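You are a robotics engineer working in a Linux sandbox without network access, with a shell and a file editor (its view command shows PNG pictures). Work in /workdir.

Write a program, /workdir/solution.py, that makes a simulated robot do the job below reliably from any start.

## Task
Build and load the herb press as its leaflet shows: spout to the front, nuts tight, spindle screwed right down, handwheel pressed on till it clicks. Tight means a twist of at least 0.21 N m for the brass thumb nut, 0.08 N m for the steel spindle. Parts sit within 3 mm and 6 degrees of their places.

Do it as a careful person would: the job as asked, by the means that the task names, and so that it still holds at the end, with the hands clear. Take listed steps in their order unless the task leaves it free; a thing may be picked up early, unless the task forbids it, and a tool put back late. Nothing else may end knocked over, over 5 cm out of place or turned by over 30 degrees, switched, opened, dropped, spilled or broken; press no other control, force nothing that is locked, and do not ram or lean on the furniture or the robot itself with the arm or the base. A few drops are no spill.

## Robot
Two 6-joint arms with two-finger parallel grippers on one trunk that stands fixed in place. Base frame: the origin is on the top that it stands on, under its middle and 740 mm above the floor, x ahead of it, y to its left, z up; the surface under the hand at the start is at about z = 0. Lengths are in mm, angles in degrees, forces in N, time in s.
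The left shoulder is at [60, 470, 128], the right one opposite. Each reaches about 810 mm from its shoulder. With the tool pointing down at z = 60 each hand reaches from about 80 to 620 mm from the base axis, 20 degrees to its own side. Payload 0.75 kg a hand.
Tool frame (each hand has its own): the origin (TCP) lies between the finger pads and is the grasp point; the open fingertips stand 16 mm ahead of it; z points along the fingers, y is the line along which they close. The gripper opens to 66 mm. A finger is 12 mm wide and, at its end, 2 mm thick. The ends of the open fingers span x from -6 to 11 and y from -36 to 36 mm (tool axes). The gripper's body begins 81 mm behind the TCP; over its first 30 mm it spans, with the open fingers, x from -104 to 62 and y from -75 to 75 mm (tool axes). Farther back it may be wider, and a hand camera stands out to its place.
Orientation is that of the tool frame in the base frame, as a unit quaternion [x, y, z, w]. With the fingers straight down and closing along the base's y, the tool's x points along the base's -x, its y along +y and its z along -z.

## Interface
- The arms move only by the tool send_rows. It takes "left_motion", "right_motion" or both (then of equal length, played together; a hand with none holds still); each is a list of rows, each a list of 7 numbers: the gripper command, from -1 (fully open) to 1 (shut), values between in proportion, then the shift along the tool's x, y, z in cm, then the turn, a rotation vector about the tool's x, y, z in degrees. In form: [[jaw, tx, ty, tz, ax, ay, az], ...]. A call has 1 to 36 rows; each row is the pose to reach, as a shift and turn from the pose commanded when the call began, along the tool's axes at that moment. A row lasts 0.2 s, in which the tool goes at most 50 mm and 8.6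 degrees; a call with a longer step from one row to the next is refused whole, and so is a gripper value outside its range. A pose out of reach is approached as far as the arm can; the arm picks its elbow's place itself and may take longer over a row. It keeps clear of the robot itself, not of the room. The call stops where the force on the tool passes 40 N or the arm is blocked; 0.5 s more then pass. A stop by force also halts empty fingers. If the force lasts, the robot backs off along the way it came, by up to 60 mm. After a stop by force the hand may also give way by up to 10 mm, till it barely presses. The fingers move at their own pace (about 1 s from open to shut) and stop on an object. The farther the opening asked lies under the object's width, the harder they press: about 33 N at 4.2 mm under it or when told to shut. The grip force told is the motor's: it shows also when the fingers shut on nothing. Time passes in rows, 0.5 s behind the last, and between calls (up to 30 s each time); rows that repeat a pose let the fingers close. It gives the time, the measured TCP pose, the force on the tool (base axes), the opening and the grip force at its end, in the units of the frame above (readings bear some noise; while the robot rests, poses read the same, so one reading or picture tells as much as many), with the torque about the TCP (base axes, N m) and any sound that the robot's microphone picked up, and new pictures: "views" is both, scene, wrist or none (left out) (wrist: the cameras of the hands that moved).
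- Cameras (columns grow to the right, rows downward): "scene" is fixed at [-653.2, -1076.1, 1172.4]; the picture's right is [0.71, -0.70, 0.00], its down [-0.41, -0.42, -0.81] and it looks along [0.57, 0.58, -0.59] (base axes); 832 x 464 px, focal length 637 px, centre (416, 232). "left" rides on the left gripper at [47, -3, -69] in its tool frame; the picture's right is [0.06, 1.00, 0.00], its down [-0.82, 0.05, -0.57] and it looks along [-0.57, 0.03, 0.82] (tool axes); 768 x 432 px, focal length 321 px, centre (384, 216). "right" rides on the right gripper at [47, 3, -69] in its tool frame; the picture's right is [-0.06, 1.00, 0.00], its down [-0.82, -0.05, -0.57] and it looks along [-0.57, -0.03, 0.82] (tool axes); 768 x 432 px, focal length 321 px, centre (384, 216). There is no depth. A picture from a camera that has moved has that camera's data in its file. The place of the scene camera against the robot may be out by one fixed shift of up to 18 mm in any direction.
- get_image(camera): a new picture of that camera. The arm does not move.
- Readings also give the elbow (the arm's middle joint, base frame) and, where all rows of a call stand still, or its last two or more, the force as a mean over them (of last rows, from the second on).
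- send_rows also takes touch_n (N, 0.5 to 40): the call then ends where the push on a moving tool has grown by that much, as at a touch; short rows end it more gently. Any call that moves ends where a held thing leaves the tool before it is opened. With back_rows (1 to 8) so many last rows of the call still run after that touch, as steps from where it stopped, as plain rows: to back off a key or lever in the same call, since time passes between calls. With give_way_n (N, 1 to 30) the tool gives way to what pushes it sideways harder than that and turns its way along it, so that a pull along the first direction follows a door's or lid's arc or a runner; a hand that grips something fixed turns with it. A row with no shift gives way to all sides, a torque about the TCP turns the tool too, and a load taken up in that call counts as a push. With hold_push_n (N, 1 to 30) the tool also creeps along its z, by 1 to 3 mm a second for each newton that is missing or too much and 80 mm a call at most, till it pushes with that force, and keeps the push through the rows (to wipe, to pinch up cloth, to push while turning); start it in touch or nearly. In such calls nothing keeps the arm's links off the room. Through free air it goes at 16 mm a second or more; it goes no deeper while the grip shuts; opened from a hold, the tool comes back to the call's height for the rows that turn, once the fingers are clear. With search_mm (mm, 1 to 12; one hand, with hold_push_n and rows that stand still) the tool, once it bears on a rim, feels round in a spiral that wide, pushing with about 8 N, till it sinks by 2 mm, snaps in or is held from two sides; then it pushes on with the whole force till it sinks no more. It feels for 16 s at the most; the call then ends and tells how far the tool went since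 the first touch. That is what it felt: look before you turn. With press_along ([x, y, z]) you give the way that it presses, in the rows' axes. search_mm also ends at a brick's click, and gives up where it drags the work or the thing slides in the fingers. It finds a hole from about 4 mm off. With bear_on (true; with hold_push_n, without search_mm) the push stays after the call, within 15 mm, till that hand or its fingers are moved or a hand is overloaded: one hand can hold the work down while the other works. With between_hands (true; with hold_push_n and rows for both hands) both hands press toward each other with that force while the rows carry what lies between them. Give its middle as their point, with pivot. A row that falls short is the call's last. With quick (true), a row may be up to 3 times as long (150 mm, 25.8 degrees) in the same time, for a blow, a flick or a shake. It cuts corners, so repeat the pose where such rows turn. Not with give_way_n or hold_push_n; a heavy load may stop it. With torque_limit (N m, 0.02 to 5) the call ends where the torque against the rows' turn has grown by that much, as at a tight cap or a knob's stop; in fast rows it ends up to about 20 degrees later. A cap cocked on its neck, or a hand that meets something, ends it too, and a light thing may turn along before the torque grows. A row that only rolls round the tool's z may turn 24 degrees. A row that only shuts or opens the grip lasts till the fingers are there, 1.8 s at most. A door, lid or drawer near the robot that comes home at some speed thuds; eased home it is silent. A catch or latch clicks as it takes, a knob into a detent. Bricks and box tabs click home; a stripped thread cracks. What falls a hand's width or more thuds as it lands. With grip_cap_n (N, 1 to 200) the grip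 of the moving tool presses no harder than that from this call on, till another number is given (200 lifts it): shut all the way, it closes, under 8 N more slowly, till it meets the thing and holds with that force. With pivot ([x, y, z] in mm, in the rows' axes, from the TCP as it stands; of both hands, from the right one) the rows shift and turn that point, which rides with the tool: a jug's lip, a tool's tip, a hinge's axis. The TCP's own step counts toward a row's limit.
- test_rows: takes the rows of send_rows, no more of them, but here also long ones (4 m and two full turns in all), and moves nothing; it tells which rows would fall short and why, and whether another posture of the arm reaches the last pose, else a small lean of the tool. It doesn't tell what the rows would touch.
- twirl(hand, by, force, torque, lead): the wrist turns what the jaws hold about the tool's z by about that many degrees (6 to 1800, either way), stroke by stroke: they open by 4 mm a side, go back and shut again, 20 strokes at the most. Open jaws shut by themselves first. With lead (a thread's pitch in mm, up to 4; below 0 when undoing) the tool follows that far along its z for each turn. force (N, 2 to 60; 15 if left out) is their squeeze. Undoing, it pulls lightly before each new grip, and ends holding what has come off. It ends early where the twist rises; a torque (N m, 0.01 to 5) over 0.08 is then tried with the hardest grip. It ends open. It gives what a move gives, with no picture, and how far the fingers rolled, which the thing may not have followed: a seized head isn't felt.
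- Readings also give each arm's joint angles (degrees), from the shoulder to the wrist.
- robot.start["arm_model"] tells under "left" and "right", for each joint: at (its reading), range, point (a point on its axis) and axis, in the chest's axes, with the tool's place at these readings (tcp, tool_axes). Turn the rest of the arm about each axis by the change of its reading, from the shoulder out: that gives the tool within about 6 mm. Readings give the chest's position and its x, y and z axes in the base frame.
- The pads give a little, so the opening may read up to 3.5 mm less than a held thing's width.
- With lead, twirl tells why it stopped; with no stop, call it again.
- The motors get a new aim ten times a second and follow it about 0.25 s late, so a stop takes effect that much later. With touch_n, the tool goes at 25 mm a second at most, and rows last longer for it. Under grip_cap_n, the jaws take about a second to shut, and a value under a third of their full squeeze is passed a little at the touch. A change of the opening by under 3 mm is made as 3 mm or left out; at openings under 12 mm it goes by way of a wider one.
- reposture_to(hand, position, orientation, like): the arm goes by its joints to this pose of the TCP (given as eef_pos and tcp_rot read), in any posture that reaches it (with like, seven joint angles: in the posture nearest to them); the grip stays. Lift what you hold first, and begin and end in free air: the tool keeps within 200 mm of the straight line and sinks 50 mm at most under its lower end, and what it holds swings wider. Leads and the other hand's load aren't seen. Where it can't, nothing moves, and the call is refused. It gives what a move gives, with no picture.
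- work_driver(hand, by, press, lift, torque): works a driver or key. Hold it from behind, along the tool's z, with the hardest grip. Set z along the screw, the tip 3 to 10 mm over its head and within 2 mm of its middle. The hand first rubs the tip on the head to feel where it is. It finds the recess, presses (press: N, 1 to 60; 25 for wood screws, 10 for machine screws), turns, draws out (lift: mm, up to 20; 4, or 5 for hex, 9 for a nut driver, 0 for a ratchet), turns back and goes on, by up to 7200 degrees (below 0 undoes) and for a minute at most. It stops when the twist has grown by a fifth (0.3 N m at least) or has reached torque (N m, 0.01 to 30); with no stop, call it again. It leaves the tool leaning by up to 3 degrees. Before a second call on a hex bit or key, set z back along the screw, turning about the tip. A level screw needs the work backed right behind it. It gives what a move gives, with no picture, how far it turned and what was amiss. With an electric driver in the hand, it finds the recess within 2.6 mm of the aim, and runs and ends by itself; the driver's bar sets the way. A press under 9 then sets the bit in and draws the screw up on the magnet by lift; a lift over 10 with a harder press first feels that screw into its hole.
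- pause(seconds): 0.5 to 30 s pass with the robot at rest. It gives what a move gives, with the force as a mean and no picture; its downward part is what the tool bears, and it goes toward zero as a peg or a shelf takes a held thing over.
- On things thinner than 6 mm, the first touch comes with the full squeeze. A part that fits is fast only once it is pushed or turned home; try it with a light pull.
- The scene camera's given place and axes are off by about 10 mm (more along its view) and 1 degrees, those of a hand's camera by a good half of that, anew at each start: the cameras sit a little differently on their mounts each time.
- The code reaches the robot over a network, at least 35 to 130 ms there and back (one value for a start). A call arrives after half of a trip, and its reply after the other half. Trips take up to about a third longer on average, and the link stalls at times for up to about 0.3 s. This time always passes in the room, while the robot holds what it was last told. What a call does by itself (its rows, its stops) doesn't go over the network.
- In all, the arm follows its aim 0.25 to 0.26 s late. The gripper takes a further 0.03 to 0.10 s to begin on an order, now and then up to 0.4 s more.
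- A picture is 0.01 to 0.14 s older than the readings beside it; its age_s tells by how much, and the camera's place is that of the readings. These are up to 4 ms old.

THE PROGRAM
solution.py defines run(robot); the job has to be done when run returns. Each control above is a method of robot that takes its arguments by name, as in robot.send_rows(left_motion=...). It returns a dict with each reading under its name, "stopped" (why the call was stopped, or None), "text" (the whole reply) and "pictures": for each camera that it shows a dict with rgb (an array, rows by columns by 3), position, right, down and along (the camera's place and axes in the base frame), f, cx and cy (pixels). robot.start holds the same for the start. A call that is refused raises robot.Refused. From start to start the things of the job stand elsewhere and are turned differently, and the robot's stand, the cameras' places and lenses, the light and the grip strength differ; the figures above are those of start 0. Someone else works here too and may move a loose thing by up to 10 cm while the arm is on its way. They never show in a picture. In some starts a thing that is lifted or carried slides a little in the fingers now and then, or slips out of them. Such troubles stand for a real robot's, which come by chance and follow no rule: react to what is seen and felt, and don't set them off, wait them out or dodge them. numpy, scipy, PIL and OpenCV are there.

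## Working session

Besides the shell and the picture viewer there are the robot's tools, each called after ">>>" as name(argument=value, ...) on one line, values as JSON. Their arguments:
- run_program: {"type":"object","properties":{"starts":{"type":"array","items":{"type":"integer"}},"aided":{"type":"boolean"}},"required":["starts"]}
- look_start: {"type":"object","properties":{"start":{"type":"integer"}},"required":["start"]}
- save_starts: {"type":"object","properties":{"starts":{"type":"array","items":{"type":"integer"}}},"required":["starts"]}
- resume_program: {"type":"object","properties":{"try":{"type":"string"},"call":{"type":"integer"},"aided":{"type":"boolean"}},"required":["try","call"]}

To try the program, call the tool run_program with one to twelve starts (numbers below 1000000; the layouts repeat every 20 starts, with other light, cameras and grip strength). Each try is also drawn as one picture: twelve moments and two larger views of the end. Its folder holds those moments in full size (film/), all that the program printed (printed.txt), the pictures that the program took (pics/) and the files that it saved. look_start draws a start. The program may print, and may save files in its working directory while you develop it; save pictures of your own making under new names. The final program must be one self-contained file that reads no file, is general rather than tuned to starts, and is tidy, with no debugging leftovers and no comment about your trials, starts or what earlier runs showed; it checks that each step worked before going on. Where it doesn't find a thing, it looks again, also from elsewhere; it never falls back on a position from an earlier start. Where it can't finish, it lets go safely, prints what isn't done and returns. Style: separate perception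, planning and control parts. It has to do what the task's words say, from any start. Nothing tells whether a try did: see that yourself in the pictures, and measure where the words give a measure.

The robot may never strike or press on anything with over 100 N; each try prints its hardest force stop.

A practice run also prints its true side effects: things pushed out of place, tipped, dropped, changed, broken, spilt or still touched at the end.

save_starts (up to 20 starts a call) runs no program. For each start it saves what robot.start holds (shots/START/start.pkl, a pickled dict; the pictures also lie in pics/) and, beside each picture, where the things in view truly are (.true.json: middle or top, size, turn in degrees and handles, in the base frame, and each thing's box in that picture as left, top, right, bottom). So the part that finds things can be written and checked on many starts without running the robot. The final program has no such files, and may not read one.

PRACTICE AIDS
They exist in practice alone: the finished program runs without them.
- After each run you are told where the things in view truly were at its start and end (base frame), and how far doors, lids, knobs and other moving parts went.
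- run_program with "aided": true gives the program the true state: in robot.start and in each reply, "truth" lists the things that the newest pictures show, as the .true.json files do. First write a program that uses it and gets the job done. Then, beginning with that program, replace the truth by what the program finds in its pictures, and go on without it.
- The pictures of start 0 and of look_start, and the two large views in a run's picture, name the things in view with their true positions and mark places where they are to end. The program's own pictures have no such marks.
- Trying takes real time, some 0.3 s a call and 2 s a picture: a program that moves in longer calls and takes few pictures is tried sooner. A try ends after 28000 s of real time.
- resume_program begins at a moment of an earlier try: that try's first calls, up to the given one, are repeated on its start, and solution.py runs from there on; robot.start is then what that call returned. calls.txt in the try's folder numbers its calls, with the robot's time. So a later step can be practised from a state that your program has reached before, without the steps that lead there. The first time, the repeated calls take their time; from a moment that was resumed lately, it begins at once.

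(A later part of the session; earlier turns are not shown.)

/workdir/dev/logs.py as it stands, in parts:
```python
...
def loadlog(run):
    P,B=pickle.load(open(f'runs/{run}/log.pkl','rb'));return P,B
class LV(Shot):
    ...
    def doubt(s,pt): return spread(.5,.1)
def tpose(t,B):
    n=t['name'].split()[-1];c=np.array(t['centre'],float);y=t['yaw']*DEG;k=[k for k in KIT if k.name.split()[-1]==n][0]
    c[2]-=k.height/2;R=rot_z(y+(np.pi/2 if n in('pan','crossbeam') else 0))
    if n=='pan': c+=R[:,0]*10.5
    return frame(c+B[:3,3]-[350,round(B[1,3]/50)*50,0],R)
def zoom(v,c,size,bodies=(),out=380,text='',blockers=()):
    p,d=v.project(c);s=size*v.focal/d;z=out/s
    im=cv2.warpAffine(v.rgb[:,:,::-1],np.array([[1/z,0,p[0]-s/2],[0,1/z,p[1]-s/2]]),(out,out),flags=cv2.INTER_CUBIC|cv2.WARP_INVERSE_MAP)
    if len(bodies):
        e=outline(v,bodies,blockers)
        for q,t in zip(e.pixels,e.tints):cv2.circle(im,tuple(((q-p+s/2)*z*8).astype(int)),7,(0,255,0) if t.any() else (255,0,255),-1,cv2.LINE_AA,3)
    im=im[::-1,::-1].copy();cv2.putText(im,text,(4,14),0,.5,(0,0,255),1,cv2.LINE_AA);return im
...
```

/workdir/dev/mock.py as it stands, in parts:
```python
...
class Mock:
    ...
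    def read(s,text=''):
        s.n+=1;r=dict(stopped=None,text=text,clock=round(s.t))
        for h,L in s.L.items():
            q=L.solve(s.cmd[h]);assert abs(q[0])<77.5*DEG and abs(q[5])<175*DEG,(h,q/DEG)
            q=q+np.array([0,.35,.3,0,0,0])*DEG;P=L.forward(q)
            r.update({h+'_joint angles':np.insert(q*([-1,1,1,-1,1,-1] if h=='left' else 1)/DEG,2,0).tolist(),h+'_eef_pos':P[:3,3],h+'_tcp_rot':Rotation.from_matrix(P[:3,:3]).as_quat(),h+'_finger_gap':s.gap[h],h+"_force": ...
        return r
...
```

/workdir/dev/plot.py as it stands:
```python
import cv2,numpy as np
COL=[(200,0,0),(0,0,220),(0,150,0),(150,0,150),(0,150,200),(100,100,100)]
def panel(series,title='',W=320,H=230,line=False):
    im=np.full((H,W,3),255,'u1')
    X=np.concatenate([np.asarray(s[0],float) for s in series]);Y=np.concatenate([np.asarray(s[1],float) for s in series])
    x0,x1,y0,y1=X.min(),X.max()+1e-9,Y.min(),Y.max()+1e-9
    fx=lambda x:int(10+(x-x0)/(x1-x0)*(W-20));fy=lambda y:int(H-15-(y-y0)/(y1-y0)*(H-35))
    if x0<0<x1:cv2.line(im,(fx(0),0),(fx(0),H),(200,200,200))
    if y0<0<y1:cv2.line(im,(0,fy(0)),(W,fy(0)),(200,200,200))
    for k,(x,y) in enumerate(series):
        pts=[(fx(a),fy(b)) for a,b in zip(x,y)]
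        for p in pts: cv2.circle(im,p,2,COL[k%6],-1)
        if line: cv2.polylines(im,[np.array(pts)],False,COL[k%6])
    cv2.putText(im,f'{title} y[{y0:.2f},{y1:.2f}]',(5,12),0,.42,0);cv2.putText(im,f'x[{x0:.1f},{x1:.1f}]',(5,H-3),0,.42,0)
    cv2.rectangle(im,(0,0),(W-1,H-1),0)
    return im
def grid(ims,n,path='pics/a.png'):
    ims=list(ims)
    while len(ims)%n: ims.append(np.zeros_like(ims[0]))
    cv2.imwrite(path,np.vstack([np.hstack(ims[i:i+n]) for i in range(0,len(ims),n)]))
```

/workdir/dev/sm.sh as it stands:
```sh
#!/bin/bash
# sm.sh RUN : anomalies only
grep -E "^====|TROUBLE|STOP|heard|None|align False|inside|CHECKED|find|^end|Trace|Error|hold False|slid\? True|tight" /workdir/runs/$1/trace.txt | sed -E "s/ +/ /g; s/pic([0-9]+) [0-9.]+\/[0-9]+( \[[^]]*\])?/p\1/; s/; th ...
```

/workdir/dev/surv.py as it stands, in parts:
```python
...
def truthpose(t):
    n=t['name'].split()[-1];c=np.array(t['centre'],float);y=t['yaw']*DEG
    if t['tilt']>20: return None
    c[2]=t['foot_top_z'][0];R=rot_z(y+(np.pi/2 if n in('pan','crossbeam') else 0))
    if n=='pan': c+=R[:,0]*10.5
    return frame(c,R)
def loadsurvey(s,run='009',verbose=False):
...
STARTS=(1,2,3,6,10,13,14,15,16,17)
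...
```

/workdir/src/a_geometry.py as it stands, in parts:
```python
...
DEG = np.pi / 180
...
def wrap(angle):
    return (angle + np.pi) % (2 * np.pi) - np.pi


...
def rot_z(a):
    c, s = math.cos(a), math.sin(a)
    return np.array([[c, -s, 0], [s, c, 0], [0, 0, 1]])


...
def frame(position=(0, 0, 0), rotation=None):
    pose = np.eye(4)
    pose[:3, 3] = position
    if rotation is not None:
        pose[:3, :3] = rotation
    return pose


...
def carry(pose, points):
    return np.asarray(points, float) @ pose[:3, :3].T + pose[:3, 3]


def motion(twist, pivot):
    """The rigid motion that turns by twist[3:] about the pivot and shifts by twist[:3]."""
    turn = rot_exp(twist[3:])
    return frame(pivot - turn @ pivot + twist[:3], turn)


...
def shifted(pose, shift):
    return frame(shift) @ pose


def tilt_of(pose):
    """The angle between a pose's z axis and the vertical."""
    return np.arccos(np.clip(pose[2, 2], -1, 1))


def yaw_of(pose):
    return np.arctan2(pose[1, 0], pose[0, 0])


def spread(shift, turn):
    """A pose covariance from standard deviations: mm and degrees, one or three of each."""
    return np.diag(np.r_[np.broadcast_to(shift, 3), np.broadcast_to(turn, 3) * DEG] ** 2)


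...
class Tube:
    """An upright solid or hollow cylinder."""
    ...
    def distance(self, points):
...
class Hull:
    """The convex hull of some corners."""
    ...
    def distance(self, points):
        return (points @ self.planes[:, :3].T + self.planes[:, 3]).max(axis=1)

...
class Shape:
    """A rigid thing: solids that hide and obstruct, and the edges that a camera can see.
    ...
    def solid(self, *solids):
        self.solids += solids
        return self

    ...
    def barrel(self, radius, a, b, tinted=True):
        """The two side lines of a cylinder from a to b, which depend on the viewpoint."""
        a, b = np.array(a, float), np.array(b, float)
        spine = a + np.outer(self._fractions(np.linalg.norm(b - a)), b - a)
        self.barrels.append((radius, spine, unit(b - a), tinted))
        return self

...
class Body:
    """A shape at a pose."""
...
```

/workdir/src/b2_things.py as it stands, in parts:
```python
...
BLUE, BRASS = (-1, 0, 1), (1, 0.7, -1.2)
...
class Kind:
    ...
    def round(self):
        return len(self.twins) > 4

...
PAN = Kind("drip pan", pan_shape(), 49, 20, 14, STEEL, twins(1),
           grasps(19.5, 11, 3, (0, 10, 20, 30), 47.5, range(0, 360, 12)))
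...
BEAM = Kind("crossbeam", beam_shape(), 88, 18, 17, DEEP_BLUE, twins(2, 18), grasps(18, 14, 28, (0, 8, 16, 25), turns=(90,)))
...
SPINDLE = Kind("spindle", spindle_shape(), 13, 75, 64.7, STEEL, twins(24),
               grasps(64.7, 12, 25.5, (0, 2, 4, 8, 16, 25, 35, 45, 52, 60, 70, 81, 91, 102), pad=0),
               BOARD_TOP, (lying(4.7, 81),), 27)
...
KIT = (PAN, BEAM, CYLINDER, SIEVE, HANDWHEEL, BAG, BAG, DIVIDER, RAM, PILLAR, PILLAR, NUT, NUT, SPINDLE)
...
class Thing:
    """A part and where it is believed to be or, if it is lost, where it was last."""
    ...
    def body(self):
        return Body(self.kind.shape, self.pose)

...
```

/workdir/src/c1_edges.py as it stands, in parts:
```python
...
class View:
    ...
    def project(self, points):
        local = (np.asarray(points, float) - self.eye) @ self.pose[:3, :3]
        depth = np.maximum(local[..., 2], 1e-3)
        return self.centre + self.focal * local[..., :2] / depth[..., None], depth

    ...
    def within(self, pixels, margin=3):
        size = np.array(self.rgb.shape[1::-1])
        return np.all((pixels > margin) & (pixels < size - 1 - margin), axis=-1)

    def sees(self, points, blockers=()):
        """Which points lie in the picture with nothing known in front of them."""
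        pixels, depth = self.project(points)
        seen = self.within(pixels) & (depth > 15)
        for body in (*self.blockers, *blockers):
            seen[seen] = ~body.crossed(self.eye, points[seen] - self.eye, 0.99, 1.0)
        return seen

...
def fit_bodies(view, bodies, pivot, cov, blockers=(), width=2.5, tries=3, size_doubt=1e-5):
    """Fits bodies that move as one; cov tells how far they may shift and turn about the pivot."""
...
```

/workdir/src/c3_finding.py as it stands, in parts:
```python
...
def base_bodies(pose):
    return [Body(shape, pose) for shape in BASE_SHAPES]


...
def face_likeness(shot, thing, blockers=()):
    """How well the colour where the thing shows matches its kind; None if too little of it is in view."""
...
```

```bash
cd /workdir && cat dev/core.py dev/surv.py; for r in 032_start3 032_start7; do dev/sm.sh $r 700; done
```

```text
import pickle,sys,glob,json
for f in sorted(glob.glob('/workdir/src/*.py')): exec(compile(open(f).read(),f,'exec'))
from plot import *
np.set_printoptions(precision=2,suppress=True,linewidth=200)
def campose(p):
    R=Rotation.from_matrix(np.array([p['right'],p['down'],p['along']]).T).as_matrix()
    return frame(p['position'],R)
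def toolpose(r,h): return frame(r[h+'_eef_pos'],Rotation.from_quat(r[h+'_tcp_rot']).as_matrix())
def draw(view,bodies,blockers=(),z=2,crop=None,text=''):
    im=cv2.resize(view.rgb[:,:,::-1].clip(0,255).astype('u1'),None,fx=z,fy=z,interpolation=cv2.INTER_CUBIC)
    e=outline(view,bodies,blockers)
    for p,t in zip(e.pixels,e.tints): cv2.circle(im,tuple((((p+.5)*z-.5)*8).astype(int)),6,(0,255,0) if t.any() else (255,0,255),-1,cv2.LINE_AA,3)
    if crop is not None:
        if np.isscalar(crop):
            c=e.pixels.mean(0) if len(e) else np.array([384,216]); x=int(np.clip(c[0]-crop/2,0,768-crop));y=int(np.clip(c[1]-crop/2,0,432-crop));crop=(x,y,x+crop,y+crop)
        im=im[int(crop[1]*z):int(crop[1]*z)+int((crop[3]-crop[1])*z),int(crop[0]*z):int(crop[0]*z)+int((crop[2]-crop[0])*z)].copy()
    cv2.putText(im,text,(4,14),0,.5,(0,0,255),1,cv2.LINE_AA)
    return im
def calibrate_shape(build,par,free,groups,iters=4,sig=None,verbose=True):
    """groups: list of dict(views=[(view,arg)], pose=4x4 (world motion), pivot, cov). build(par,arg)->[Body]"""
    for it in range(iters):
        n=len(free);H=np.diag([1/(sig or {}).get(k,5.)**2 for k in free]);g=np.zeros(n);keep=[];rs=[]
        wid=[2.5,1.6,1.1,.8][min(it,3)]
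        for G in groups:
            A=[];B=[];Y=[];W=[]
            for view,arg in G['views']:
                mk=lambda p:[b.moved(G['pose']) for b in build(p,arg)]
                bodies=mk(par);e=outline(view,bodies)
                if len(e)<8: continue
                off,st=edge_candidates(view,e,np.ceil(2.5*wid+1),.8)
                sh=st**2*np.exp(-.5*(off/wid)**2);w=sh.sum(1)/(sh.sum(1)+.12);aim=(sh*off).sum(1)/(sh.sum(1)+1e-9)
                def pts(bs): return np.vstack([carry(b.pose,b.shape.edges(carry(inverse(b.pose),view.eye))[0]) for b in bs])
                cols=[]
                for k in free:
                    if k in('f','k1'):
                        d=e.pixels-view.centre
                        cols.append((d*e.normals).sum(1)*(.01 if k=='f' else .01*(d**2).sum(1)/view.focal**2)); continue
                    for eps in(1e-3,-1e-3):
                        P=pts(mk({**par,k:par[k]+eps}))
                        if len(P)==e.total: break
                    cols.append(((view.project(P[e.index])[0]-e.pixels)*e.normals).sum(1)/eps if len(P)==e.total else np.zeros(len(e)))
                A.append(np.einsum('ni,nij->nj',e.normals,pixel_jacobian(view,e.points,G['pivot'])));B.append(np.array(cols).T);Y.append(aim);W.append(w)
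            if not A: keep.append(None);continue
            A,B,Y,W=map(np.concatenate,(A,B,Y,W));rs.append(np.sqrt((W*Y**2).sum()/W.sum()))
            Pi=np.linalg.inv(G['cov']);x=np.r_[carry(G['pose'],G['pivot'])-G['pivot'],rot_log(G['pose'][:3,:3])]
            Haa=(A.T*W)@A+Pi;Hab=(A.T*W)@B;ga=(A.T*W)@Y-Pi@x
            H+=(B.T*W)@B-Hab.T@np.linalg.solve(Haa,Hab);g+=(B.T*W)@Y-Hab.T@np.linalg.solve(Haa,ga);keep.append((Haa,Hab,ga))
        d=np.linalg.solve(H,g);ex={}
        for k,v in zip(free,d):
            if k in('f','k1'): ex[k]=round(v,3)
            else: par[k]+=v
        for G,K in zip(groups,keep):
            if K is not None: G['pose']=motion(np.linalg.solve(K[0],K[2]-K[1]@d),G['pivot'])@G['pose']
    sd=np.sqrt(np.diag(np.linalg.inv(H)))
    if verbose: print('rms',np.round(np.mean(rs),2),ex,' '.join(f'{k}={par[k]:.2f}({s:.2f})' for k,s in zip(free,sd) if k in par))
    return par

_old=View.slopes;_last=[]
def _slopes(self,blur):
    if self not in _last:
        _last.append(self)
        if len(_last)>6:_last.pop(0)._slopes.clear()
    return _old(self,blur)
View.slopes=_slopes
from core import *
import time
KN={k.name.split()[-1]:k for k in KIT}
def truthpose(t):
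    n=t['name'].split()[-1];c=np.array(t['centre'],float);y=t['yaw']*DEG
    if t['tilt']>20: return None
    c[2]=t['foot_top_z'][0];R=rot_z(y+(np.pi/2 if n in('pan','crossbeam') else 0))
    if n=='pan': c+=R[:,0]*10.5
    return frame(c,R)
def loadsurvey(s,run='009',verbose=False):
    L,T,S=pickle.load(open(f'runs/{run}_start{s}/log.pkl','rb'))[:3]
    cams={h:Camera(h,Linkage((60,470*sg,128))) for h,sg in(('left',1),('right',-1))}
    shots={h:[Shot(l['pic'],cams[h],l['q'],l['gap']) for l in L if l['h']==h] for h in cams};rough={}
    for h,c in cams.items():
        c.learn_mount(shots[h][:5]);[x.update() for x in shots[h]];learn_wood(c,shots[h]);rough[h]=blue_plate(shots[h])
    m=(rough['left']+rough['right'])/2;B=frame((350,round(m[1,3]/50)*50,0))
    for h,c in cams.items():
        ok=calibrate(c,shots[h],rough[h],B);[x.update() for x in shots[h]]
        if verbose:print(s,h,ok,rough[h][:2,3],round(yaw_of(rough[h])/DEG),B[1,3],len(c.calibration.sightings),c.wood,c.calibration.values[:6]/DEG,c.calibration.values[10:13])
    return shots['left']+shots['right'],T,B
STARTS=(1,2,3,6,10,13,14,15,16,17)
if __name__=='__main__':
  st={};E=[]
  for s in STARTS:
    shots,T,B=loadsurvey(s,verbose=True)
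    for t in T:
        n=t['name'].split()[-1];P=truthpose(t)
        if n not in KN or P is None: continue
        k=KN[n]
        for v in shots:
            c=carry(P,(0,0,k.face))
            if np.linalg.norm(c-v.eye)>450: continue
            f=fit_bodies(v,[Body(k.shape,P)],c,spread((3,3,.5),(.2,.2,1)))
            if f.count<25 or not v.sees(c[None])[0]: continue
            Q=f.motion@P;r={'crossbeam':10,'pillar':7.3,'nut':9,'spindle':9,'ram':17}.get(n,.65*k.radius)
            a=np.arange(24)*15*DEG;pts=carry(Q,np.c_[r*np.cos(a),r*np.sin(a),0*a+k.face]);pts=pts[v.sees(pts)]
            if len(pts)>10: st.setdefault(n,[]).append((*np.median(v.tones(pts),0),f.score,*(Q-P)[:2,3]))
  for n,a in st.items():
    a=np.array(a);print(n,len(a),*[np.percentile(a[:,i],[3,50,97]) for i in range(4)],'err',np.percentile(np.hypot(a[:,4],a[:,5]),[50,90]))

==== #41 t=52.2 drip pan; CHECKED [-0.3 1.1 -0.4] err[0.1 0.5 -0.4] tilt 0 yaw -92.0;
==== #68 t=122.1 sieve; CHECKED [-0.4 -0.1 -0.5] err[0.1 -0.1 -0.5] tilt 0;
==== #94 t=195.5 cylinder; #121 p35 locate cylinder 0.57/296 None; #123 p36 locate cylinder 0.59/311 None; CHECKED [-0.3 -0.1 1.0] err[0.9 -1.7 1.1] tilt 0;
==== #125 t=252.8 herb bag; #152 p43 inside True 109 [0.20 -0.03 -2.64] [0.00 0.12 0.00] err[0.7 -3.2 0.0] tilt 0; CHECKED [0 0 0.0] err[0.7 -3.2 0.0] tilt 0;
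==== #152 t=327.0 divider; #173 p49 inside True 160 [-0.12 0.19 -1.10] [0.00 0.00 0.96] err[-0.3 -0.2 0.0] tilt 0; CHECKED [0 0 0.0] err[-0.3 -0.2 0.0] tilt 0;
==== #173 t=362.9 herb bag; #201 p55 inside True 160 [0.20 -0.37 -1.57] [0.03 0.91 0.00] err[-0.3 -1.2 0.0] tilt 0; CHECKED [0 0 0.0] err[-0.3 -1.2 0.0] tilt 0;
==== #201 t=412.4 ram; CHECKED [-0.0 -0.6 0.0] err[-0.4 -0.8 1.0] tilt 0;
==== #224 t=450.5 pillar; CHECKED [0.2 -0.4 -1.8] err[3.3 -2.3 -1.7] tilt 0;
==== #257 t=510.2 pillar; CHECKED [0.1 0.5 -0.9] err[-0.0 -0.5 -0.9] tilt 0;
==== #294 t=570.2 crossbeam; CHECKED [-0.9 -0.7 -0.9] err[0.1 0.3 -0.9] tilt 0 yaw 90.0;
==== #323 t=622.2 thumb nut; CHECKED [-0.2 -0.1 0.7] err[-0.1 -0.1 0.7] tilt 0; #362 p88 locate thumb nut 0.33/171 None; #367 p89 locate thumb nut 0.30/172 None; #387 p92 locate thumb nut 0.33/171 None; #399 tq; 0.16 0.26 0.18 0.16 0.20 0.25 0.30 0.29 0.28 0.28 0.20 0.13 0.23 0.33 0.44 tight True; #418 p95 locate thumb nut 0.32/172 None; 0.13 0.25 0.35 0.39 tight True; CHECKED [0.6 -0.4 -0.3] err[0.6 -0.4 0.2] tilt 0;
==== #427 t=831.4 thumb nut; #431 p97 locate thumb nut 0.02/141 None; #431 TROUBLE the thumb nut is not where it was;
==== #431 t=841.5 thumb nut; #434 p98 #437 pic99 0.62/173 [0.1 -0.1 0.2] find 2 [(np.float64(0.6), '[127.8 245.2 10.0][0 0 0.0]', ' err[-0.2 -0.8 -0.5] tilt 0')]; CHECKED [0.6 0.2 -0.5] err[0.6 0.2 -0.5] tilt 0; #479 p108 locate thumb nut 0.30/173 None; #486 p109 locate thumb nut 0.32/172 None; #491 p110 locate thumb nut 0.32/173 None; #509 tq; 0.07 0.01 0.05 0.04 0.08 0.09 0.06 tight False; #522 tq; 0.06 0.11 0.07 0.09 0.10 0.16 0.14 0.20 0.26 0.32 0.30 0.40 tight True; 0.35 0.26 0.26 0.17 0.15 0.24 0.29 0.32 0.30 0.14 0.16 0.28 0.27 0.09 0.12 0.07 0.05 #558 {} STOP row 2 (right hand): the held thing left the tool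; -0.01 tight True; CHECKED [-0.0 0.1 -1.0] err[-0.0 0.1 -0.5] tilt 0;
==== #563 t=1091.6 spindle; #592 p121 locate spindle 0.30/253 None; #592 TROUBLE the spindle is not where it was;
==== #592 t=1148.9 spindle; #595 p122 #598 pic123 0.62/116 [-0.1 -0.1 -0.0] find 2 [(np.float64(0.46), '[-190.5 260.9 4.7][56.6 -0.9 -0.9]', ' err[0.5 -0.6 -0.4] tilt 81')]; #603 p125 locate spindle 0.30/253 None; #603 TROUBLE the spindle is not where it was;
==== #603 t=1166.7 spindle; #606 p126 #609 pic127 0.60/120 [0.0 0.1 -0.1] find 2 [(np.float64(0.48), '[-190.3 260.7 4.7][56.6 -0.7 -0.7]', ' err[0.8 -0.7 -0.4] tilt 81')]; #614 p129 locate spindle 0.27/251 None; #614 TROUBLE the spindle is not where it was;
==== #614 t=1184.3 spindle; #617 p130 #620 pic131 0.61/124 [-0.1 -0.0 0.1] find 2 [(np.float64(0.47), '[-190.5 261.0 4.7][56.6 -0.8 -0.8]', ' err[0.6 -0.5 -0.4] tilt 81')]; #623 p132 locate spindle 0.30/252 None; #623 TROUBLE the spindle is not where it was;
==== #623 t=1199.6 spindle; #626 p133 #629 pic134 0.61/119 [0.1 0.0 0.1] find 2 [(np.float64(0.47), '[-190.6 260.6 4.7][56.6 -0.7 -0.7]', ' err[0.4 -0.9 -0.4] tilt 81')]; #632 p135 locate spindle 0.33/253 None; #632 TROUBLE the spindle is not where it was;
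==== #632 t=1214.7 spindle; #635 p136 #638 pic137 0.60/122 [-0.0 -0.0 -0.0] find 2 [(np.float64(0.47), '[-190.3 260.6 4.7][56.6 -0.6 -0.7]', ' err[0.7 -0.9 -0.4] tilt 81')]; #641 p138 locate spindle 0.31/253 None; #641 TROUBLE the spindle is not where it was;
==== #641 t=1230.2 spindle; #644 p139 #647 pic140 0.60/119 [0.1 -0.0 0.1] find 2 [(np.float64(0.45), '[-190.3 260.6 4.7][56.6 -0.7 -0.7]', ' err[0.7 -0.9 -0.4] tilt 81')]; #650 p141 find 3 [(np.float64(0.47), '[-191.5 261.0 4.7][56.6 -0.9 -0.9]', ' err[-0.4 -0.6 -0.4] tilt 81')]; #653 p142 locate spindle 0.30/252 None; #653 TROUBLE the spindle is not where it was;
==== #653 t=1254.5 spindle; #656 p143 #659 pic144 0.61/120 [-0.1 0.1 -0.1] find 2 [(np.float64(0.46), '[-190.5 260.8 4.7][56.6 -0.8 -0.8]', ' err[0.6 -0.7 -0.4] tilt 81')]; #662 p145 locate spindle 0.31/252 None; #662 TROUBLE the spindle is not where it was;
==== #662 t=1269.8 spindle; #665 p146 #668 pic147 0.61/124 [-0.0 -0.1 -0.0] find 2 [(np.float64(0.45), '[-190.5 260.9 4.7][56.6 -1.0 -1.0]', ' err[0.6 -0.7 -0.4] tilt 81')]; #671 p148 locate spindle 0.31/253 None; #671 TROUBLE the spindle is not where it was;
==== #671 t=1285.1 spindle; #674 p149 #677 pic150 0.61/120 [-0.0 0.0 -0.0] find 2 [(np.float64(0.46), '[-190.5 260.7 4.7][56.6 -0.8 -0.8]', ' err[0.6 -0.8 -0.4] tilt 81')]; #680 p151 locate spindle 0.29/252 None; #680 TROUBLE the spindle is not where it was;
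==== #680 t=1300.3 spindle; #683 p152 #686 pic153 0.61/115 [0.1 0.1 -0.1] find 2 [(np.float64(0.44), '[-190.1 260.6 4.7][56.6 -0.8 -0.8]', ' err[0.9 -1.0 -0.4] tilt 81')]; #689 p154 find 3 [(np.float64(0.48), '[-191.3 260.4 4.7][56.6 -0.4 -0.4]', ' err[-0.2 -0.9 -0.4] tilt 81')]; #692 p155 locate spindle 0.29/253 None; #692 TROUBLE the spindle is not where it was;
==== #692 t=1324.4 spindle; #695 p156 #698 pic157 0.60/123 [0.1 -0.1 0.1] find 2 [(np.float64(0.47), '[-190.5 260.7 4.7][56.6 -0.8 -0.8]', ' err[0.5 -0.9 -0.4] tilt 81')]; #701 p158 locate spindle 0.32/253 None; #701 TROUBLE the spindle is not where it was;end 702 1342.6 2902 285;


==== #41 t=50.6 drip pan; #67 align False off [-0.3 -0.5 0.0 0.1 0.1 -0.1] h2.9 ; CHECKED [-0.3 -1.1 -0.6] err[0.2 -1.2 -0.6] tilt 0 yaw -95.0;
==== #74 t=164.7 sieve; CHECKED [-0.3 0.8 -0.3] err[0.4 0.3 -0.3] tilt 0;
==== #98 t=241.5 cylinder; #128 p35 locate cylinder 0.57/285 None; #130 p36 locate cylinder 0.58/313 None; #132 p37 locate cylinder 0.54/322 None; #134 p38 locate cylinder 0.49/296 None; #134 TROUBLE the cylinder is not in its place;
==== #134 t=304.3 cylinder; #135 p39 locate cylinder 0.50/302 None; #137 p40 locate cylinder 0.59/280 None; #139 p41 locate cylinder 0.55/308 None; #141 p42 locate cylinder 0.48/300 None; #141 TROUBLE the cylinder is not in its place; #144 p43 #147 pic44 0.54/573 [0.1 0.2 -0.2] find 2 [(np.float64(0.33), '[1.8 7.0 10.0][0 0 0.0]', ' err[2.8 8.0 -13.0] tilt 0')]; #150 p45 find 3 [(np.float64(0.34), '[4.5 4.4 10.0][0 0 0.0]', ' err[5.5 5.4 -13.0] tilt 0')]; #153 p46 find 4 [(np.float64(0.34), '[4.9 4.3 10.0][0 0 0.0]', ' err[5.9 5.3 -13.0] tilt 0')]; #157 p47 find 5 []; #160 p48 find 6 [(np.float64(0.3), '[7.8 -0.9 10.0][0 0 0.0]', ' err[8.8 0.1 -13.0] tilt 0')]; #163 p49 find 7 []; #166 p50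 f
==== #195 t=455.0 cylinder; CHECKED [2.3 0.3 -1.7] err[2.5 0.5 -1.7] tilt 0;
==== #196 t=455.0 herb bag; #219 p71 inside True 144 [0.22 -0.21 -2.19] [0.01 0.50 0.01] err[1.7 1.6 0.0] tilt 0; CHECKED [0 0 0.0] err[1.7 1.6 0.0] tilt 0;
==== #219 t=511.1 divider; #234 p75 hold False 0.22/116 0.24/116 [-0.8 0.1 -1.1 0.0 0.2 -0.0] [0.6 1.4 138.2][-0.0 0.4 -15.2] err[-1.4 0.4 0.2] tilt 1; #244 p77 inside True 117 [-0.11 0.19 -1.15] [0.00 0.00 0.98] err[0.7 -0.4 0.0] tilt 0; CHECKED [0 0 0.0] err[0.7 -0.4 0.0] tilt 0;
==== #244 t=551.9 herb bag; #275 p83 inside True 160 [0.21 -0.38 -1.49] [0.04 0.91 0.00] err[0.7 0.6 0.0] tilt 0; CHECKED [0 0 0.0] err[0.7 0.6 0.0] tilt 0;
==== #275 t=601.8 ram; CHECKED [-0.7 -0.5 -0.1] err[-0.2 0.1 0.9] tilt 0;
==== #305 t=651.3 pillar; CHECKED [1.4 -1.7 1.5] err[2.2 -4.0 1.5] tilt 0;
==== #337 t=712.5 pillar; #391 align False off [0.2 -0.5 0.0 -0.2 -0.0 -0.0] h4.2 ; #423 p105 locate pillar 0.00/0 None; CHECKED [0.0 -0.6 -1.0] err[0.3 -1.2 -1.0] tilt 0;
==== #425 t=864.8 crossbeam; CHECKED [-0.6 -0.2 -1.4] err[0.4 -0.1 -1.4] tilt 0 yaw -90.0;
==== #452 t=908.7 thumb nut; #464 align False off [-0.7 0.1 0.0 0.1 0.3 0.0] h5.3 ; CHECKED [-0.4 0.5 0.4] err[-0.4 0.5 0.4] tilt 0; #491 p121 locate thumb nut 0.30/173 None; #496 p122 locate thumb nut 0.30/173 None; #503 p123 locate thumb nut 0.31/173 None; #508 p124 locate thumb nut 0.32/173 None; #514 p125 locate thumb nut 0.30/173 None; #522 p126 locate thumb nut 0.31/173 None; #527 p127 locate thumb nut 0.31/173 None; #529 tq; 0.15 0.20 0.26 0.19 0.16 0.22 0.32 0.37 tight True; #541 p128 locate thumb nut 0.33/173 None; 0.35 0.30 tight True; #553 p129 locate thumb nut 0.30/173 None; CHECKED [0.4 0.0 -1.7] err[0.4 0.0 -1.2] tilt 0;
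==== #555 t=1115.7 thumb nut; CHECKED [-0.3 0.3 -0.9] err[-0.3 0.3 -0.9] tilt 0; #624 p143 locate thumb nut 0.32/174 None; #629 p144 locate thumb nut 0.33/173 None; #634 p145 locate thumb nut 0.33/174 None; #639 p146 locate thumb nut 0.33/173 None; #656 tq; 0.17 0.32 0.34 tight True; #664 TROUBLE the thumb nut is not tight;
==== #664 t=1341.0 thumb nut; CHECKED [0.8 0.5 0.9] err[0.8 0.5 1.4] tilt 0; #679 tq; 0.19 0.36 0.44 tight True; 0.40 0.34 tight True; CHECKED [0.7 0.3 0.8] err[0.7 0.3 1.3] tilt 0;
==== #693 t=1382.2 spindle; CHECKED [-0.5 0.6 1.5] err[-0.9 1.5 1.0] tilt 0; #740 align False off [-0.4 -1.0 0.0 -0.2 0.1 0.1] h5.0 ; #788 tq; 0.15 0.14 0.13 0.24 0.27 tight True; 0.27 0.34 tight True; CHECKED [0.7 -0.1 0.1] err[0.5 -0.4 -0.4] tilt 0;
==== #804 t=1605.0 handwheel; CHECKED [-0.8 0.1 1.4] err[0.2 0.0 0.4] tilt 0; #853 {} heard: snap; CHECKED [-1.6 -0.5 1.6] err[-0.6 -0.6 1.6] tilt 0;end 857 1695.5 3168 267;
```

```bash
cd /workdir && export OMP_NUM_THREADS=1 && grep -n "spindle" runs/032_start7/trace.txt | sed -E "s/ +/ /g" | cut -c1-170 | head -30; grep -n -A40 "==== #693" runs/032_start7/trace.txt | grep -E "hold|slid" | cut -c1-170; cat > dev/t1.py <<'E'
from logs import *
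P,B=loadlog('032_start3');ims=[]
for i in (121,129):
    p=P[i];v=LV(p);T=[T for n,T in p['things'] if n=='spindle'][0];c=carry(T,(0,0,38))
    f=fit_bodies(v,[Body(SPINDLE.shape,T)],c,spread((3,3,1.5),(.2,.2,4)),width=6,size_doubt=.01);print(f.score)
    ims+=[zoom(v,c,100,[],700),zoom(v,c,100,[Body(SPINDLE.shape,f.motion@T)],700)]
grid(ims,2)
E
timeout 200 python3 dev/t1.py
```

```text
15: spindle [55.6 226.9 10.0][0.0 0.0 0.0]
398:==== #693 t=1382.2 spindle
399:#693 t=1382.2 PICK spindle left 25 True [55.6 226.9 10.0][0.0 0.0 0.0]
400: #698 pic155 0.58/258 [0.3 -0.4 0.2] locate spindle 0.47/215 [55.8 227.7 10.8][-0.1 0.1 -45.0] err[-1.3 0.8 1.3] true[57 227 47] tilt 0
402: #700 pic156 0.51/195 [-0.0 -0.0 -0.1] locate spindle 0.44/231 [55.8 227.8 10.8][-0.3 0.1 -45.0] err[-1.4 0.9 1.3] true[57 227 47] tilt 0
414: #728 pic160 0.68/44 [0.0 -0.1 0.1] locate spindle 0.49/195 [-0.5 0.5 109.5][-0.5 0.0 -0.0] err[-0.9 1.5 1.0] true[0 -1 146] tilt 0
417:#728 t=1436.1 PICK spindle right 0 True [-0.5 0.5 109.5][-0.5 0.0 -0.0]
418: #732 pic161 0.68/151 [-0.1 -0.1 -0.2] locate spindle 0.40/183 [-0.6 -0.7 109.4][-0.6 0.0 45.0] err[-0.9 0.3 0.9] true[0 -1 146] tilt 0
420: #734 pic162 0.66/111 [0.2 0.1 0.1] locate spindle 0.44/183 [-0.8 -0.8 109.4][-0.7 -0.0 45.0] err[-1.2 0.2 0.9] true[0 -1 146] tilt 0
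426: #747 pic163 0.69/116 [0.0 -0.3 0.0] locate spindle 0.53/185 [0.1 -0.3 107.4][-0.5 -0.0 45.0] err[0.8 -0.3 -1.2] true[-1 0 146] tilt 0
430: #756 pic164 0.69/105 [-0.1 0.0 0.0] locate spindle 0.54/185 [0.0 -0.3 105.5][-0.5 0.1 45.0] err[0.7 -0.3 -1.0] true[-1 0 144] tilt 0
434: #764 pic165 0.67/106 [0.0 0.0 0.1] locate spindle 0.54/185 [0.1 -0.4 104.2][-0.5 0.0 45.0] err[0.8 -0.4 -1.3] true[-1 0 143] tilt 0
437: #769 pic166 0.69/112 [-0.1 -0.0 -0.0] locate spindle 0.53/183 [-0.1 -0.3 102.8][-0.5 0.0 45.0] err[0.6 -0.3 -0.7] true[-1 0 141] tilt 0
441: #776 pic167 0.69/110 [-0.1 -0.1 -0.0] locate spindle 0.53/185 [-0.2 -0.3 101.3][-0.6 0.0 45.0] err[0.4 -0.3 -1.2] true[-1 0 140] tilt 0
444: #781 pic168 0.68/116 [0.1 0.1 -0.0] locate spindle 0.51/185 [-0.3 -0.4 99.9][-0.6 0.0 45.0] err[0.4 -0.4 -1.6] true[-1 0 139] tilt 0
447: #786 pic169 0.68/102 [0.1 -0.1 0.1] locate spindle 0.55/183 [-0.1 -0.2 98.3][-0.5 -0.0 45.0] err[0.6 -0.2 -1.2] true[-1 0 137] tilt 0
452: #797 pic170 0.67/122 [-0.3 -0.2 -0.0] locate spindle 0.54/183 [-0.1 -0.2 97.8][-0.6 0.0 45.0] err[0.5 -0.2 -1.7] true[-1 0 137] tilt 0
456: #804 pic171 0.69/178 [0.1 -0.1 -0.2] locate spindle 0.55/183 [-1.0 -0.7 99.1][0.8 0.5 -0.0] err[0.5 -0.4 -0.4] true[-1 0 137] tilt 0
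407-  #709 pic157 0.57/259 [0.1 -0.2 0.2]     hold True 0.47/219 0.49/216 [-1.9 0.4 0.5 -0.1 -0.4 0.6] [55.4 228.6 53.2][-0.6 -0.3 -45.3]  err[0.0 0.4 -0.3] true[55 228 9
408-  #711 pic158 0.70/44 [-0.1 0.1 -0.2]     hold True 0.55/218 0.55/217 [-1.4 -0.2 0.6 0.1 0.2 -0.2] [-7.6 0.6 183.3][0.7 -0.6 -59.9]  err[-0.1 0.2 -1.2] true[-7 0 222]
410-  #715 pic159 0.70/48 [-0.1 -0.1 0.1]     slid? False 0.54/217 0.54/217  err[-0.1 0.1 -0.4] true[-1 0 168] tilt 1
0.30390929197444505
0.2758565688772987
```

View /workdir/pics/a.png

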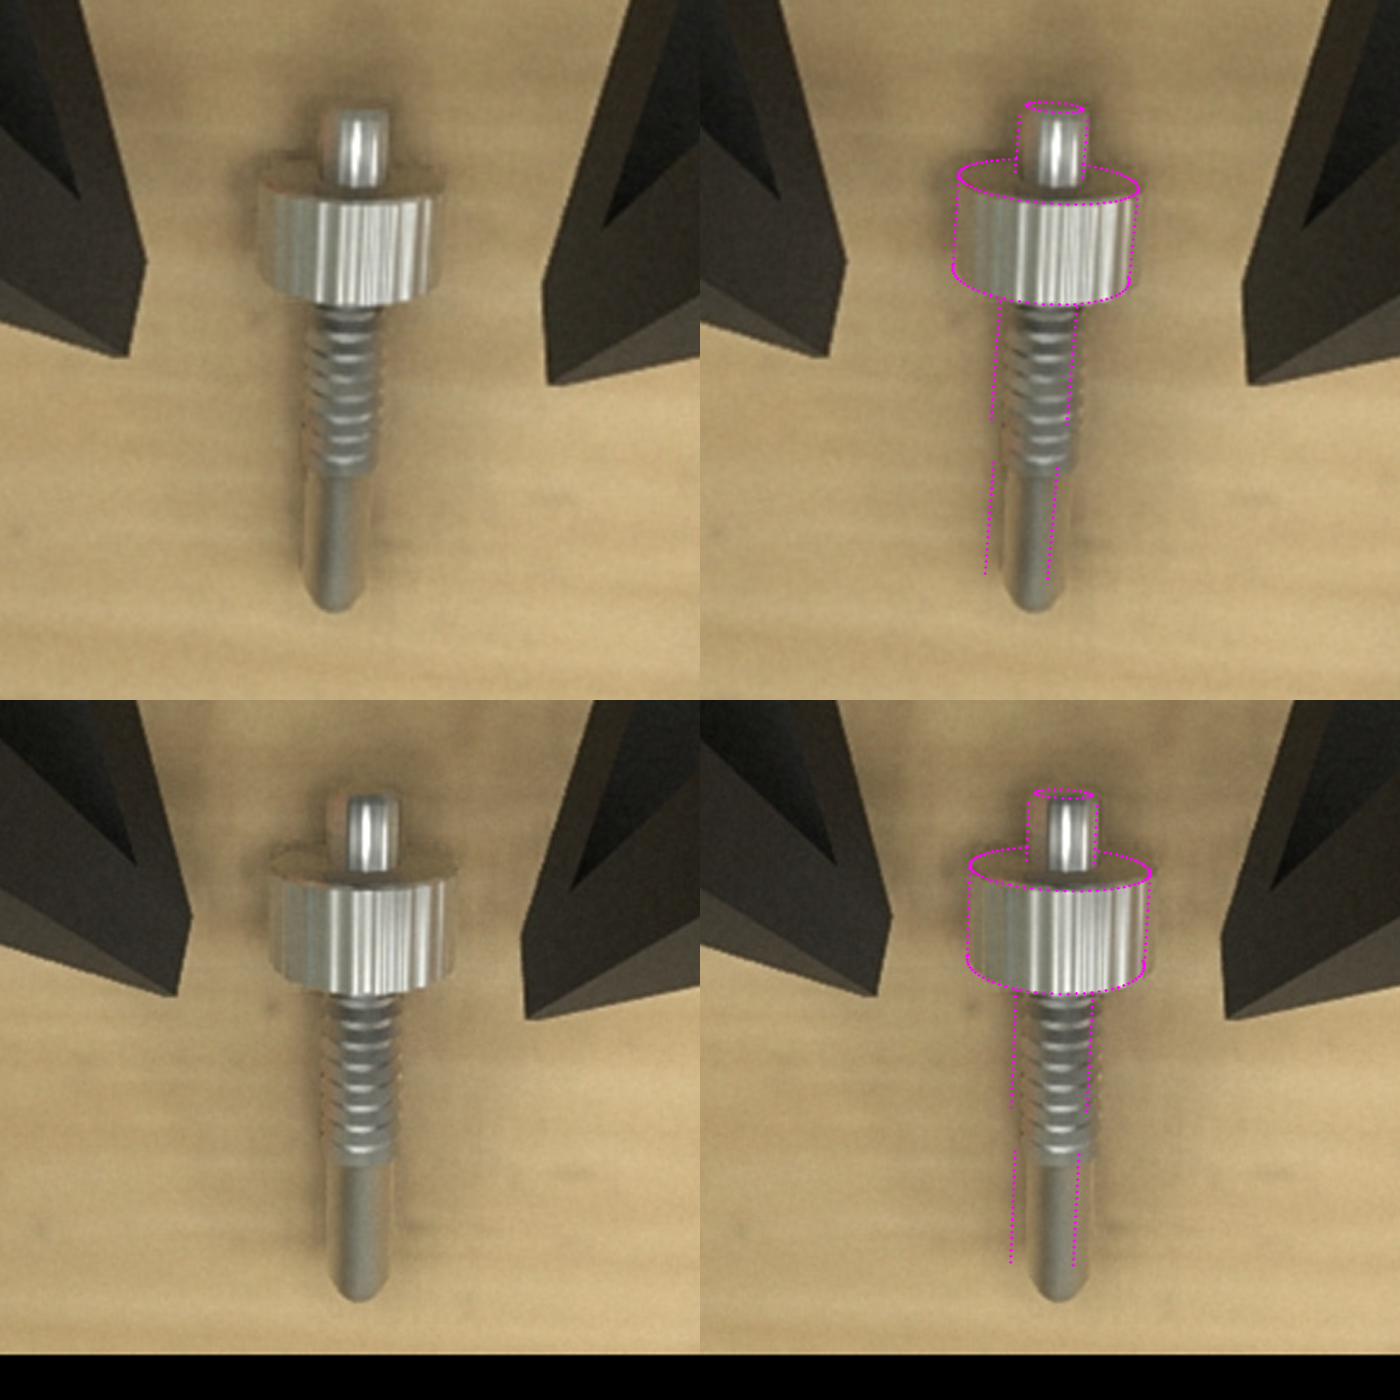

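```bash
cd /workdir && export OMP_NUM_THREADS=1 && cat > dev/acc.py <<'E'
from logs import *
# score and colour at true and wrong places
rng=np.random.default_rng(0);R={}
for r in sys.argv[1].split(','):
    P,B=loadlog(r)
    for i,p in enumerate(P):
        if i<18 or 'things' not in p or not p['truth']: continue
        v=LV(p);bodies=[Body(KN_[n].shape,T) for n,T in p['things']] if (KN_:={k.name:k for k in KIT}) else 0
        for j,(n,T) in enumerate(p['things']):
            k=KN_[n];th=Thing(k,T)
            if np.linalg.norm(th.middle-v.eye)>210 or not v.within(v.project(th.middle)[0],40): continue
            t=[t for t in p['truth'] if t['name'].split()[-1]==n.split()[-1] and np.linalg.norm(t['centre']-th.middle+B[:3,3]-[350,round(B[1,3]/50)*50,0])<(14 if k is PAN else 5)]
            if not t: continue
            bl=[b for q,b in enumerate(bodies) if q!=j and b.distance(np.linspace(v.eye,th.middle,12)).min()<130]+base_bodies(B)
            if v.sees(th.body.cloud,bl).mean()<.6: continue
            inp=np.linalg.norm(T[:2,3]-B[:2,3])<90
            key=(n,'press' if inp else 'lying' if tilt_of(T)>.5 else 'table')
            if len(R.get(key,[]))>=14*(1+sys.argv[1].split(',').index(r)): continue
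            row=[]
            a=rng.uniform(0,7)
            for sh in (0,k.radius*(.5 if k is BEAM else 1.2)+14):
                Q=shifted(T,sh*np.array([np.cos(a),np.sin(a),0]));c=Thing(k,Q).middle
                f=fit_bodies(v,[Body(k.shape,Q)],c,spread((3,3,1.5),(.2,.2,.1 if k.round and tilt_of(T)<.3 else 4))+v.doubt(c),bl,width=6,size_doubt=.01)
                col=face_likeness(v,Thing(k,f.motion@Q),bl);row+=[f.score,-1 if col is None else col]
            R.setdefault(key,[]).append(row)
for key in sorted(R):
    a=np.array(R[key]);print(key,len(a),'true score',np.percentile(a[:,0],[0,15,50]),'col',np.percentile(a[:,1],[0,15,50]),'| wrong',np.percentile(a[:,2],[50,90,100]),np.percentile(a[:,3],[50,100]),'passes',(a[:,2]>.42-.2*np.clip(a[:,3]/.3,0,1)).sum(),'fails',(a[:,0]<.42-.2*np.clip(a[:,1]/.3,0,1)).sum())
E
timeout 550 python3 dev/acc.py 032_start3,032_start7,022_start6,026_start1
```

```text
('crossbeam', 'press') 16 true score [0.39 0.49 0.53] col [0.57 0.71 0.9 ] | wrong [0.14 0.33 0.43] [0.03 0.78] passes 3 fails 0
('crossbeam', 'table') 11 true score [0.61 0.66 0.74] col [0.61 0.72 0.91] | wrong [0.03 0.53 0.56] [0.   0.97] passes 2 fails 0
('cylinder', 'press') 23 true score [0.43 0.51 0.56] col [0.   0.02 0.09] | wrong [0.14 0.19 0.2 ] [0.03 0.16] passes 0 fails 0
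('cylinder', 'table') 9 true score [0.41 0.46 0.56] col [0.49 0.64 0.82] | wrong [0.1  0.15 0.19] [0.15 0.63] passes 0 fails 0
('divider', 'press') 8 true score [0.24 0.33 0.51] col [0.   0.   0.06] | wrong [0.15 0.17 0.17] [0.02 0.42] passes 0 fails 1
('divider', 'table') 9 true score [0.65 0.65 0.81] col [0.19 0.26 0.48] | wrong [0.12 0.17 0.2 ] [0. 0.] passes 0 fails 0
('drip pan', 'press') 9 true score [0.54 0.55 0.68] col [0.76 0.81 0.87] | wrong [0.06 0.12 0.15] [0.25 0.83] passes 0 fails 0
('drip pan', 'table') 5 true score [0.51 0.51 0.52] col [0.88 0.93 0.97] | wrong [0.07 0.12 0.13] [0.1  0.46] passes 0 fails 0
('handwheel', 'press') 6 true score [0.47 0.47 0.52] col [0.91 0.94 1.  ] | wrong [0.12 0.17 0.2 ] [0.02 0.08] passes 0 fails 0
('handwheel', 'table') 3 true score [0.47 0.49 0.52] col [0.58 0.68 0.9 ] | wrong [0.09 0.14 0.16] [0.04 0.08] passes 0 fails 0
('herb bag', 'press') 17 true score [0.38 0.46 0.53] col [0.   0.27 0.51] | wrong [0.15 0.27 0.28] [0.  0.1] passes 0 fails 0
('herb bag', 'table') 21 true score [0.6  0.62 0.72] col [0.48 0.65 0.94] | wrong [0.11 0.2  0.24] [0.01 0.18] passes 0 fails 0
('pillar', 'press') 18 true score [0.38 0.61 0.74] col [0.83 0.87 0.91] | wrong [0.21 0.61 0.63] [0.31 1.  ] passes 7 fails 0
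('pillar', 'table') 19 true score [0.44 0.58 0.67] col [-1.    0.31  0.91] | wrong [0.17 0.4  0.68] [0.02 0.92] passes 5 fails 0
('ram', 'press') 9 true score [0.38 0.51 0.59] col [0.62 0.64 0.74] | wrong [0.15 0.24 0.26] [0.07 0.24] passes 0 fails 0
('ram', 'table') 12 true score [0.47 0.52 0.53] col [0.52 0.6  0.74] | wrong [0.08 0.11 0.13] [0.05 0.53] passes 0 fails 0
('sieve', 'press') 10 true score [0.42 0.47 0.57] col [0.41 0.47 0.6 ] | wrong [0.09 0.13 0.27] [0.06 0.19] passes 0 fails 0
('sieve', 'table') 9 true score [0.55 0.58 0.65] col [0.69 0.73 0.77] | wrong [0.1  0.12 0.13] [0.08 0.2 ] passes 0 fails 0
('spindle', 'lying') 14 true score [0.3  0.34 0.44] col [0.35 0.61 0.66] | wrong [0.16 0.24 0.27] [0.14 0.41] passes 1 fails 0
('spindle', 'press') 29 true score [0.4  0.51 0.52] col [0.59 0.6  0.67] | wrong [0.15 0.29 0.37] [0.01 0.34] passes 2 fails 0
('spindle', 'table') 18 true score [0.39 0.42 0.49] col [0.4  0.52 0.6 ] | wrong [0.22 0.37 0.74] [0.06 0.84] passes 5 fails 0
('thumb nut', 'press') 41 true score [0.3  0.31 0.35] col [0.41 0.52 0.68] | wrong [0.1  0.17 0.29] [0.   0.16] passes 0 fails 0
('thumb nut', 'table') 39 true score [0.42 0.51 0.59] col [0.52 0.63 0.69] | wrong [0.09 0.13 0.5 ] [0.05 0.61] passes 1 fails 0
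```

```bash
cd /workdir && export OMP_NUM_THREADS=1 && cat > dev/t2.py <<'E'
from logs import *
from surv import loadsurvey,STARTS,truthpose
def mk(tint,z,r,x0=-70,tip=False):
    ring=[(x,r*np.cos(a),z+r*np.sin(a)) for x in(-72,-49) for a in np.arange(8)*np.pi/4]
    s=Shape(tint,2.0).solid(Tube(48.9,0,19.5,46),Tube(48,0,5),Tube(2.5,0,8.7),Hull(ring))
    for a in((48.9,19.5),(46,19.5),(44.6,5),(2.8,9)): s.ring(*a,tinted=False)
    s.spacing=1.;return s.barrel(r,(x0,0,z),(-52,0,z))
M={'old':PAN.shape,'new':mk(None,10,5),'tint':mk(BLUE,10,5),'tint4.5':mk(BLUE,10,4.3),'t11':mk(BLUE,11,4.6)}
D=[]
for s in STARTS:
    shots,T,B=loadsurvey(s);Q=truthpose([t for t in T if 'pan' in t['name']][0])
    D+=[(v,Q,'s',[]) for v in shots if v.sees(carry(Q,[(-66,0,15),(0,0,10)])).all() and np.linalg.norm(v.eye-Q[:3,3])<400]
for r in ['032_start3','032_start7','022_start6','026_start1','022_start1','016_start15','016_start2']:
    P,B=loadlog(r)
    for p in P[18:42]:
        t=[t for t in p['truth'] or [] if 'pan' in t['name']]
        if not t: continue
        v=LV(p);Q=tpose(t[0],B);inp=np.linalg.norm(Q[:2,3]-B[:2,3])<20
        if v.sees(carry(Q,[(-66,0,15)])).all() and np.linalg.norm(v.eye-Q[:3,3])<260 and t[0]['tilt']<2: D.append((v,Q,'p' if inp and Q[2,3]<16 else 'c',[]))
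rng=np.random.default_rng(0);off=rng.normal(0,3,len(D))*DEG
for n,S in M.items():
    E=[]
    for (v,Q,tag,bl),o in zip(D,off):
        Q2=Q@frame(rotation=rot_z(o));f=fit_bodies(v,[Body(S,Q2)],Q[:3,3],spread((2,2,1.2),(.3,.3,5)),width=6,size_doubt=.01)
        E.append(wrap(yaw_of(f.motion@Q2)-yaw_of(Q))/DEG)
    E=np.abs(E);tags=np.array([d[2] for d in D])
    print(n,*[f'| {t} {(tags==t).sum()} {np.percentile(E[tags==t],[50,80,95,100]).round(1)}' for t in 'scp'])
E
timeout 570 python3 dev/t2.py
```

```text
old | s 26 [2.5 4.  4.2 4.3] | c 8 [1.9 2.9 4.2 4.8] | p 33 [1.7 4.3 6.8 7.5]
new | s 26 [2.3 2.9 3.5 3.8] | c 8 [0.8 2.5 3.2 3.4] | p 33 [1.5 4.3 6.2 8.1]
tint | s 26 [0.7 0.9 1.9 2.1] | c 8 [0.3 0.9 1.4 1.7] | p 33 [1.  2.6 5.2 6.2]
tint4.5 | s 26 [0.8 1.  1.2 1.4] | c 8 [0.5 0.6 0.9 1. ] | p 33 [0.8 2.2 4.7 5.8]
t11 | s 26 [0.6 0.8 1.1 1.3] | c 8 [0.4 0.6 0.9 1. ] | p 33 [0.6 2.3 5.4 5.6]
```

```bash
cd /workdir && export OMP_NUM_THREADS=1 && python3 - <<'E'
s=open('dev/t2.py').read()
s=s.replace("for s in STARTS:","for s in STARTS[:0]:")
s=s[:s.index('for n,S in M')]+'''
S=M['t11'];ims=[]
for (v,Q,tag,bl),o in zip(D,off):
    if tag!='p': continue
    Q2=Q@frame(rotation=rot_z(o));f=fit_bodies(v,[Body(S,Q2)],Q[:3,3],spread((2,2,1.2),(.3,.3,5)),width=6,size_doubt=.01)
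    e=wrap(yaw_of(f.motion@Q2)-yaw_of(Q))/DEG
    if abs(e)>1.6 or len(ims)%4==3: ims.append(zoom(v,carry(Q,(-55,0,10)),70,[Body(S,f.motion@Q2)],330,f'{e:.1f} {o/DEG:.1f}'))
grid(ims[:12],4)
'''
open('dev/t3.py','w').write(s)
E
timeout 570 python3 dev/t3.py
```

```text
(no output)
```

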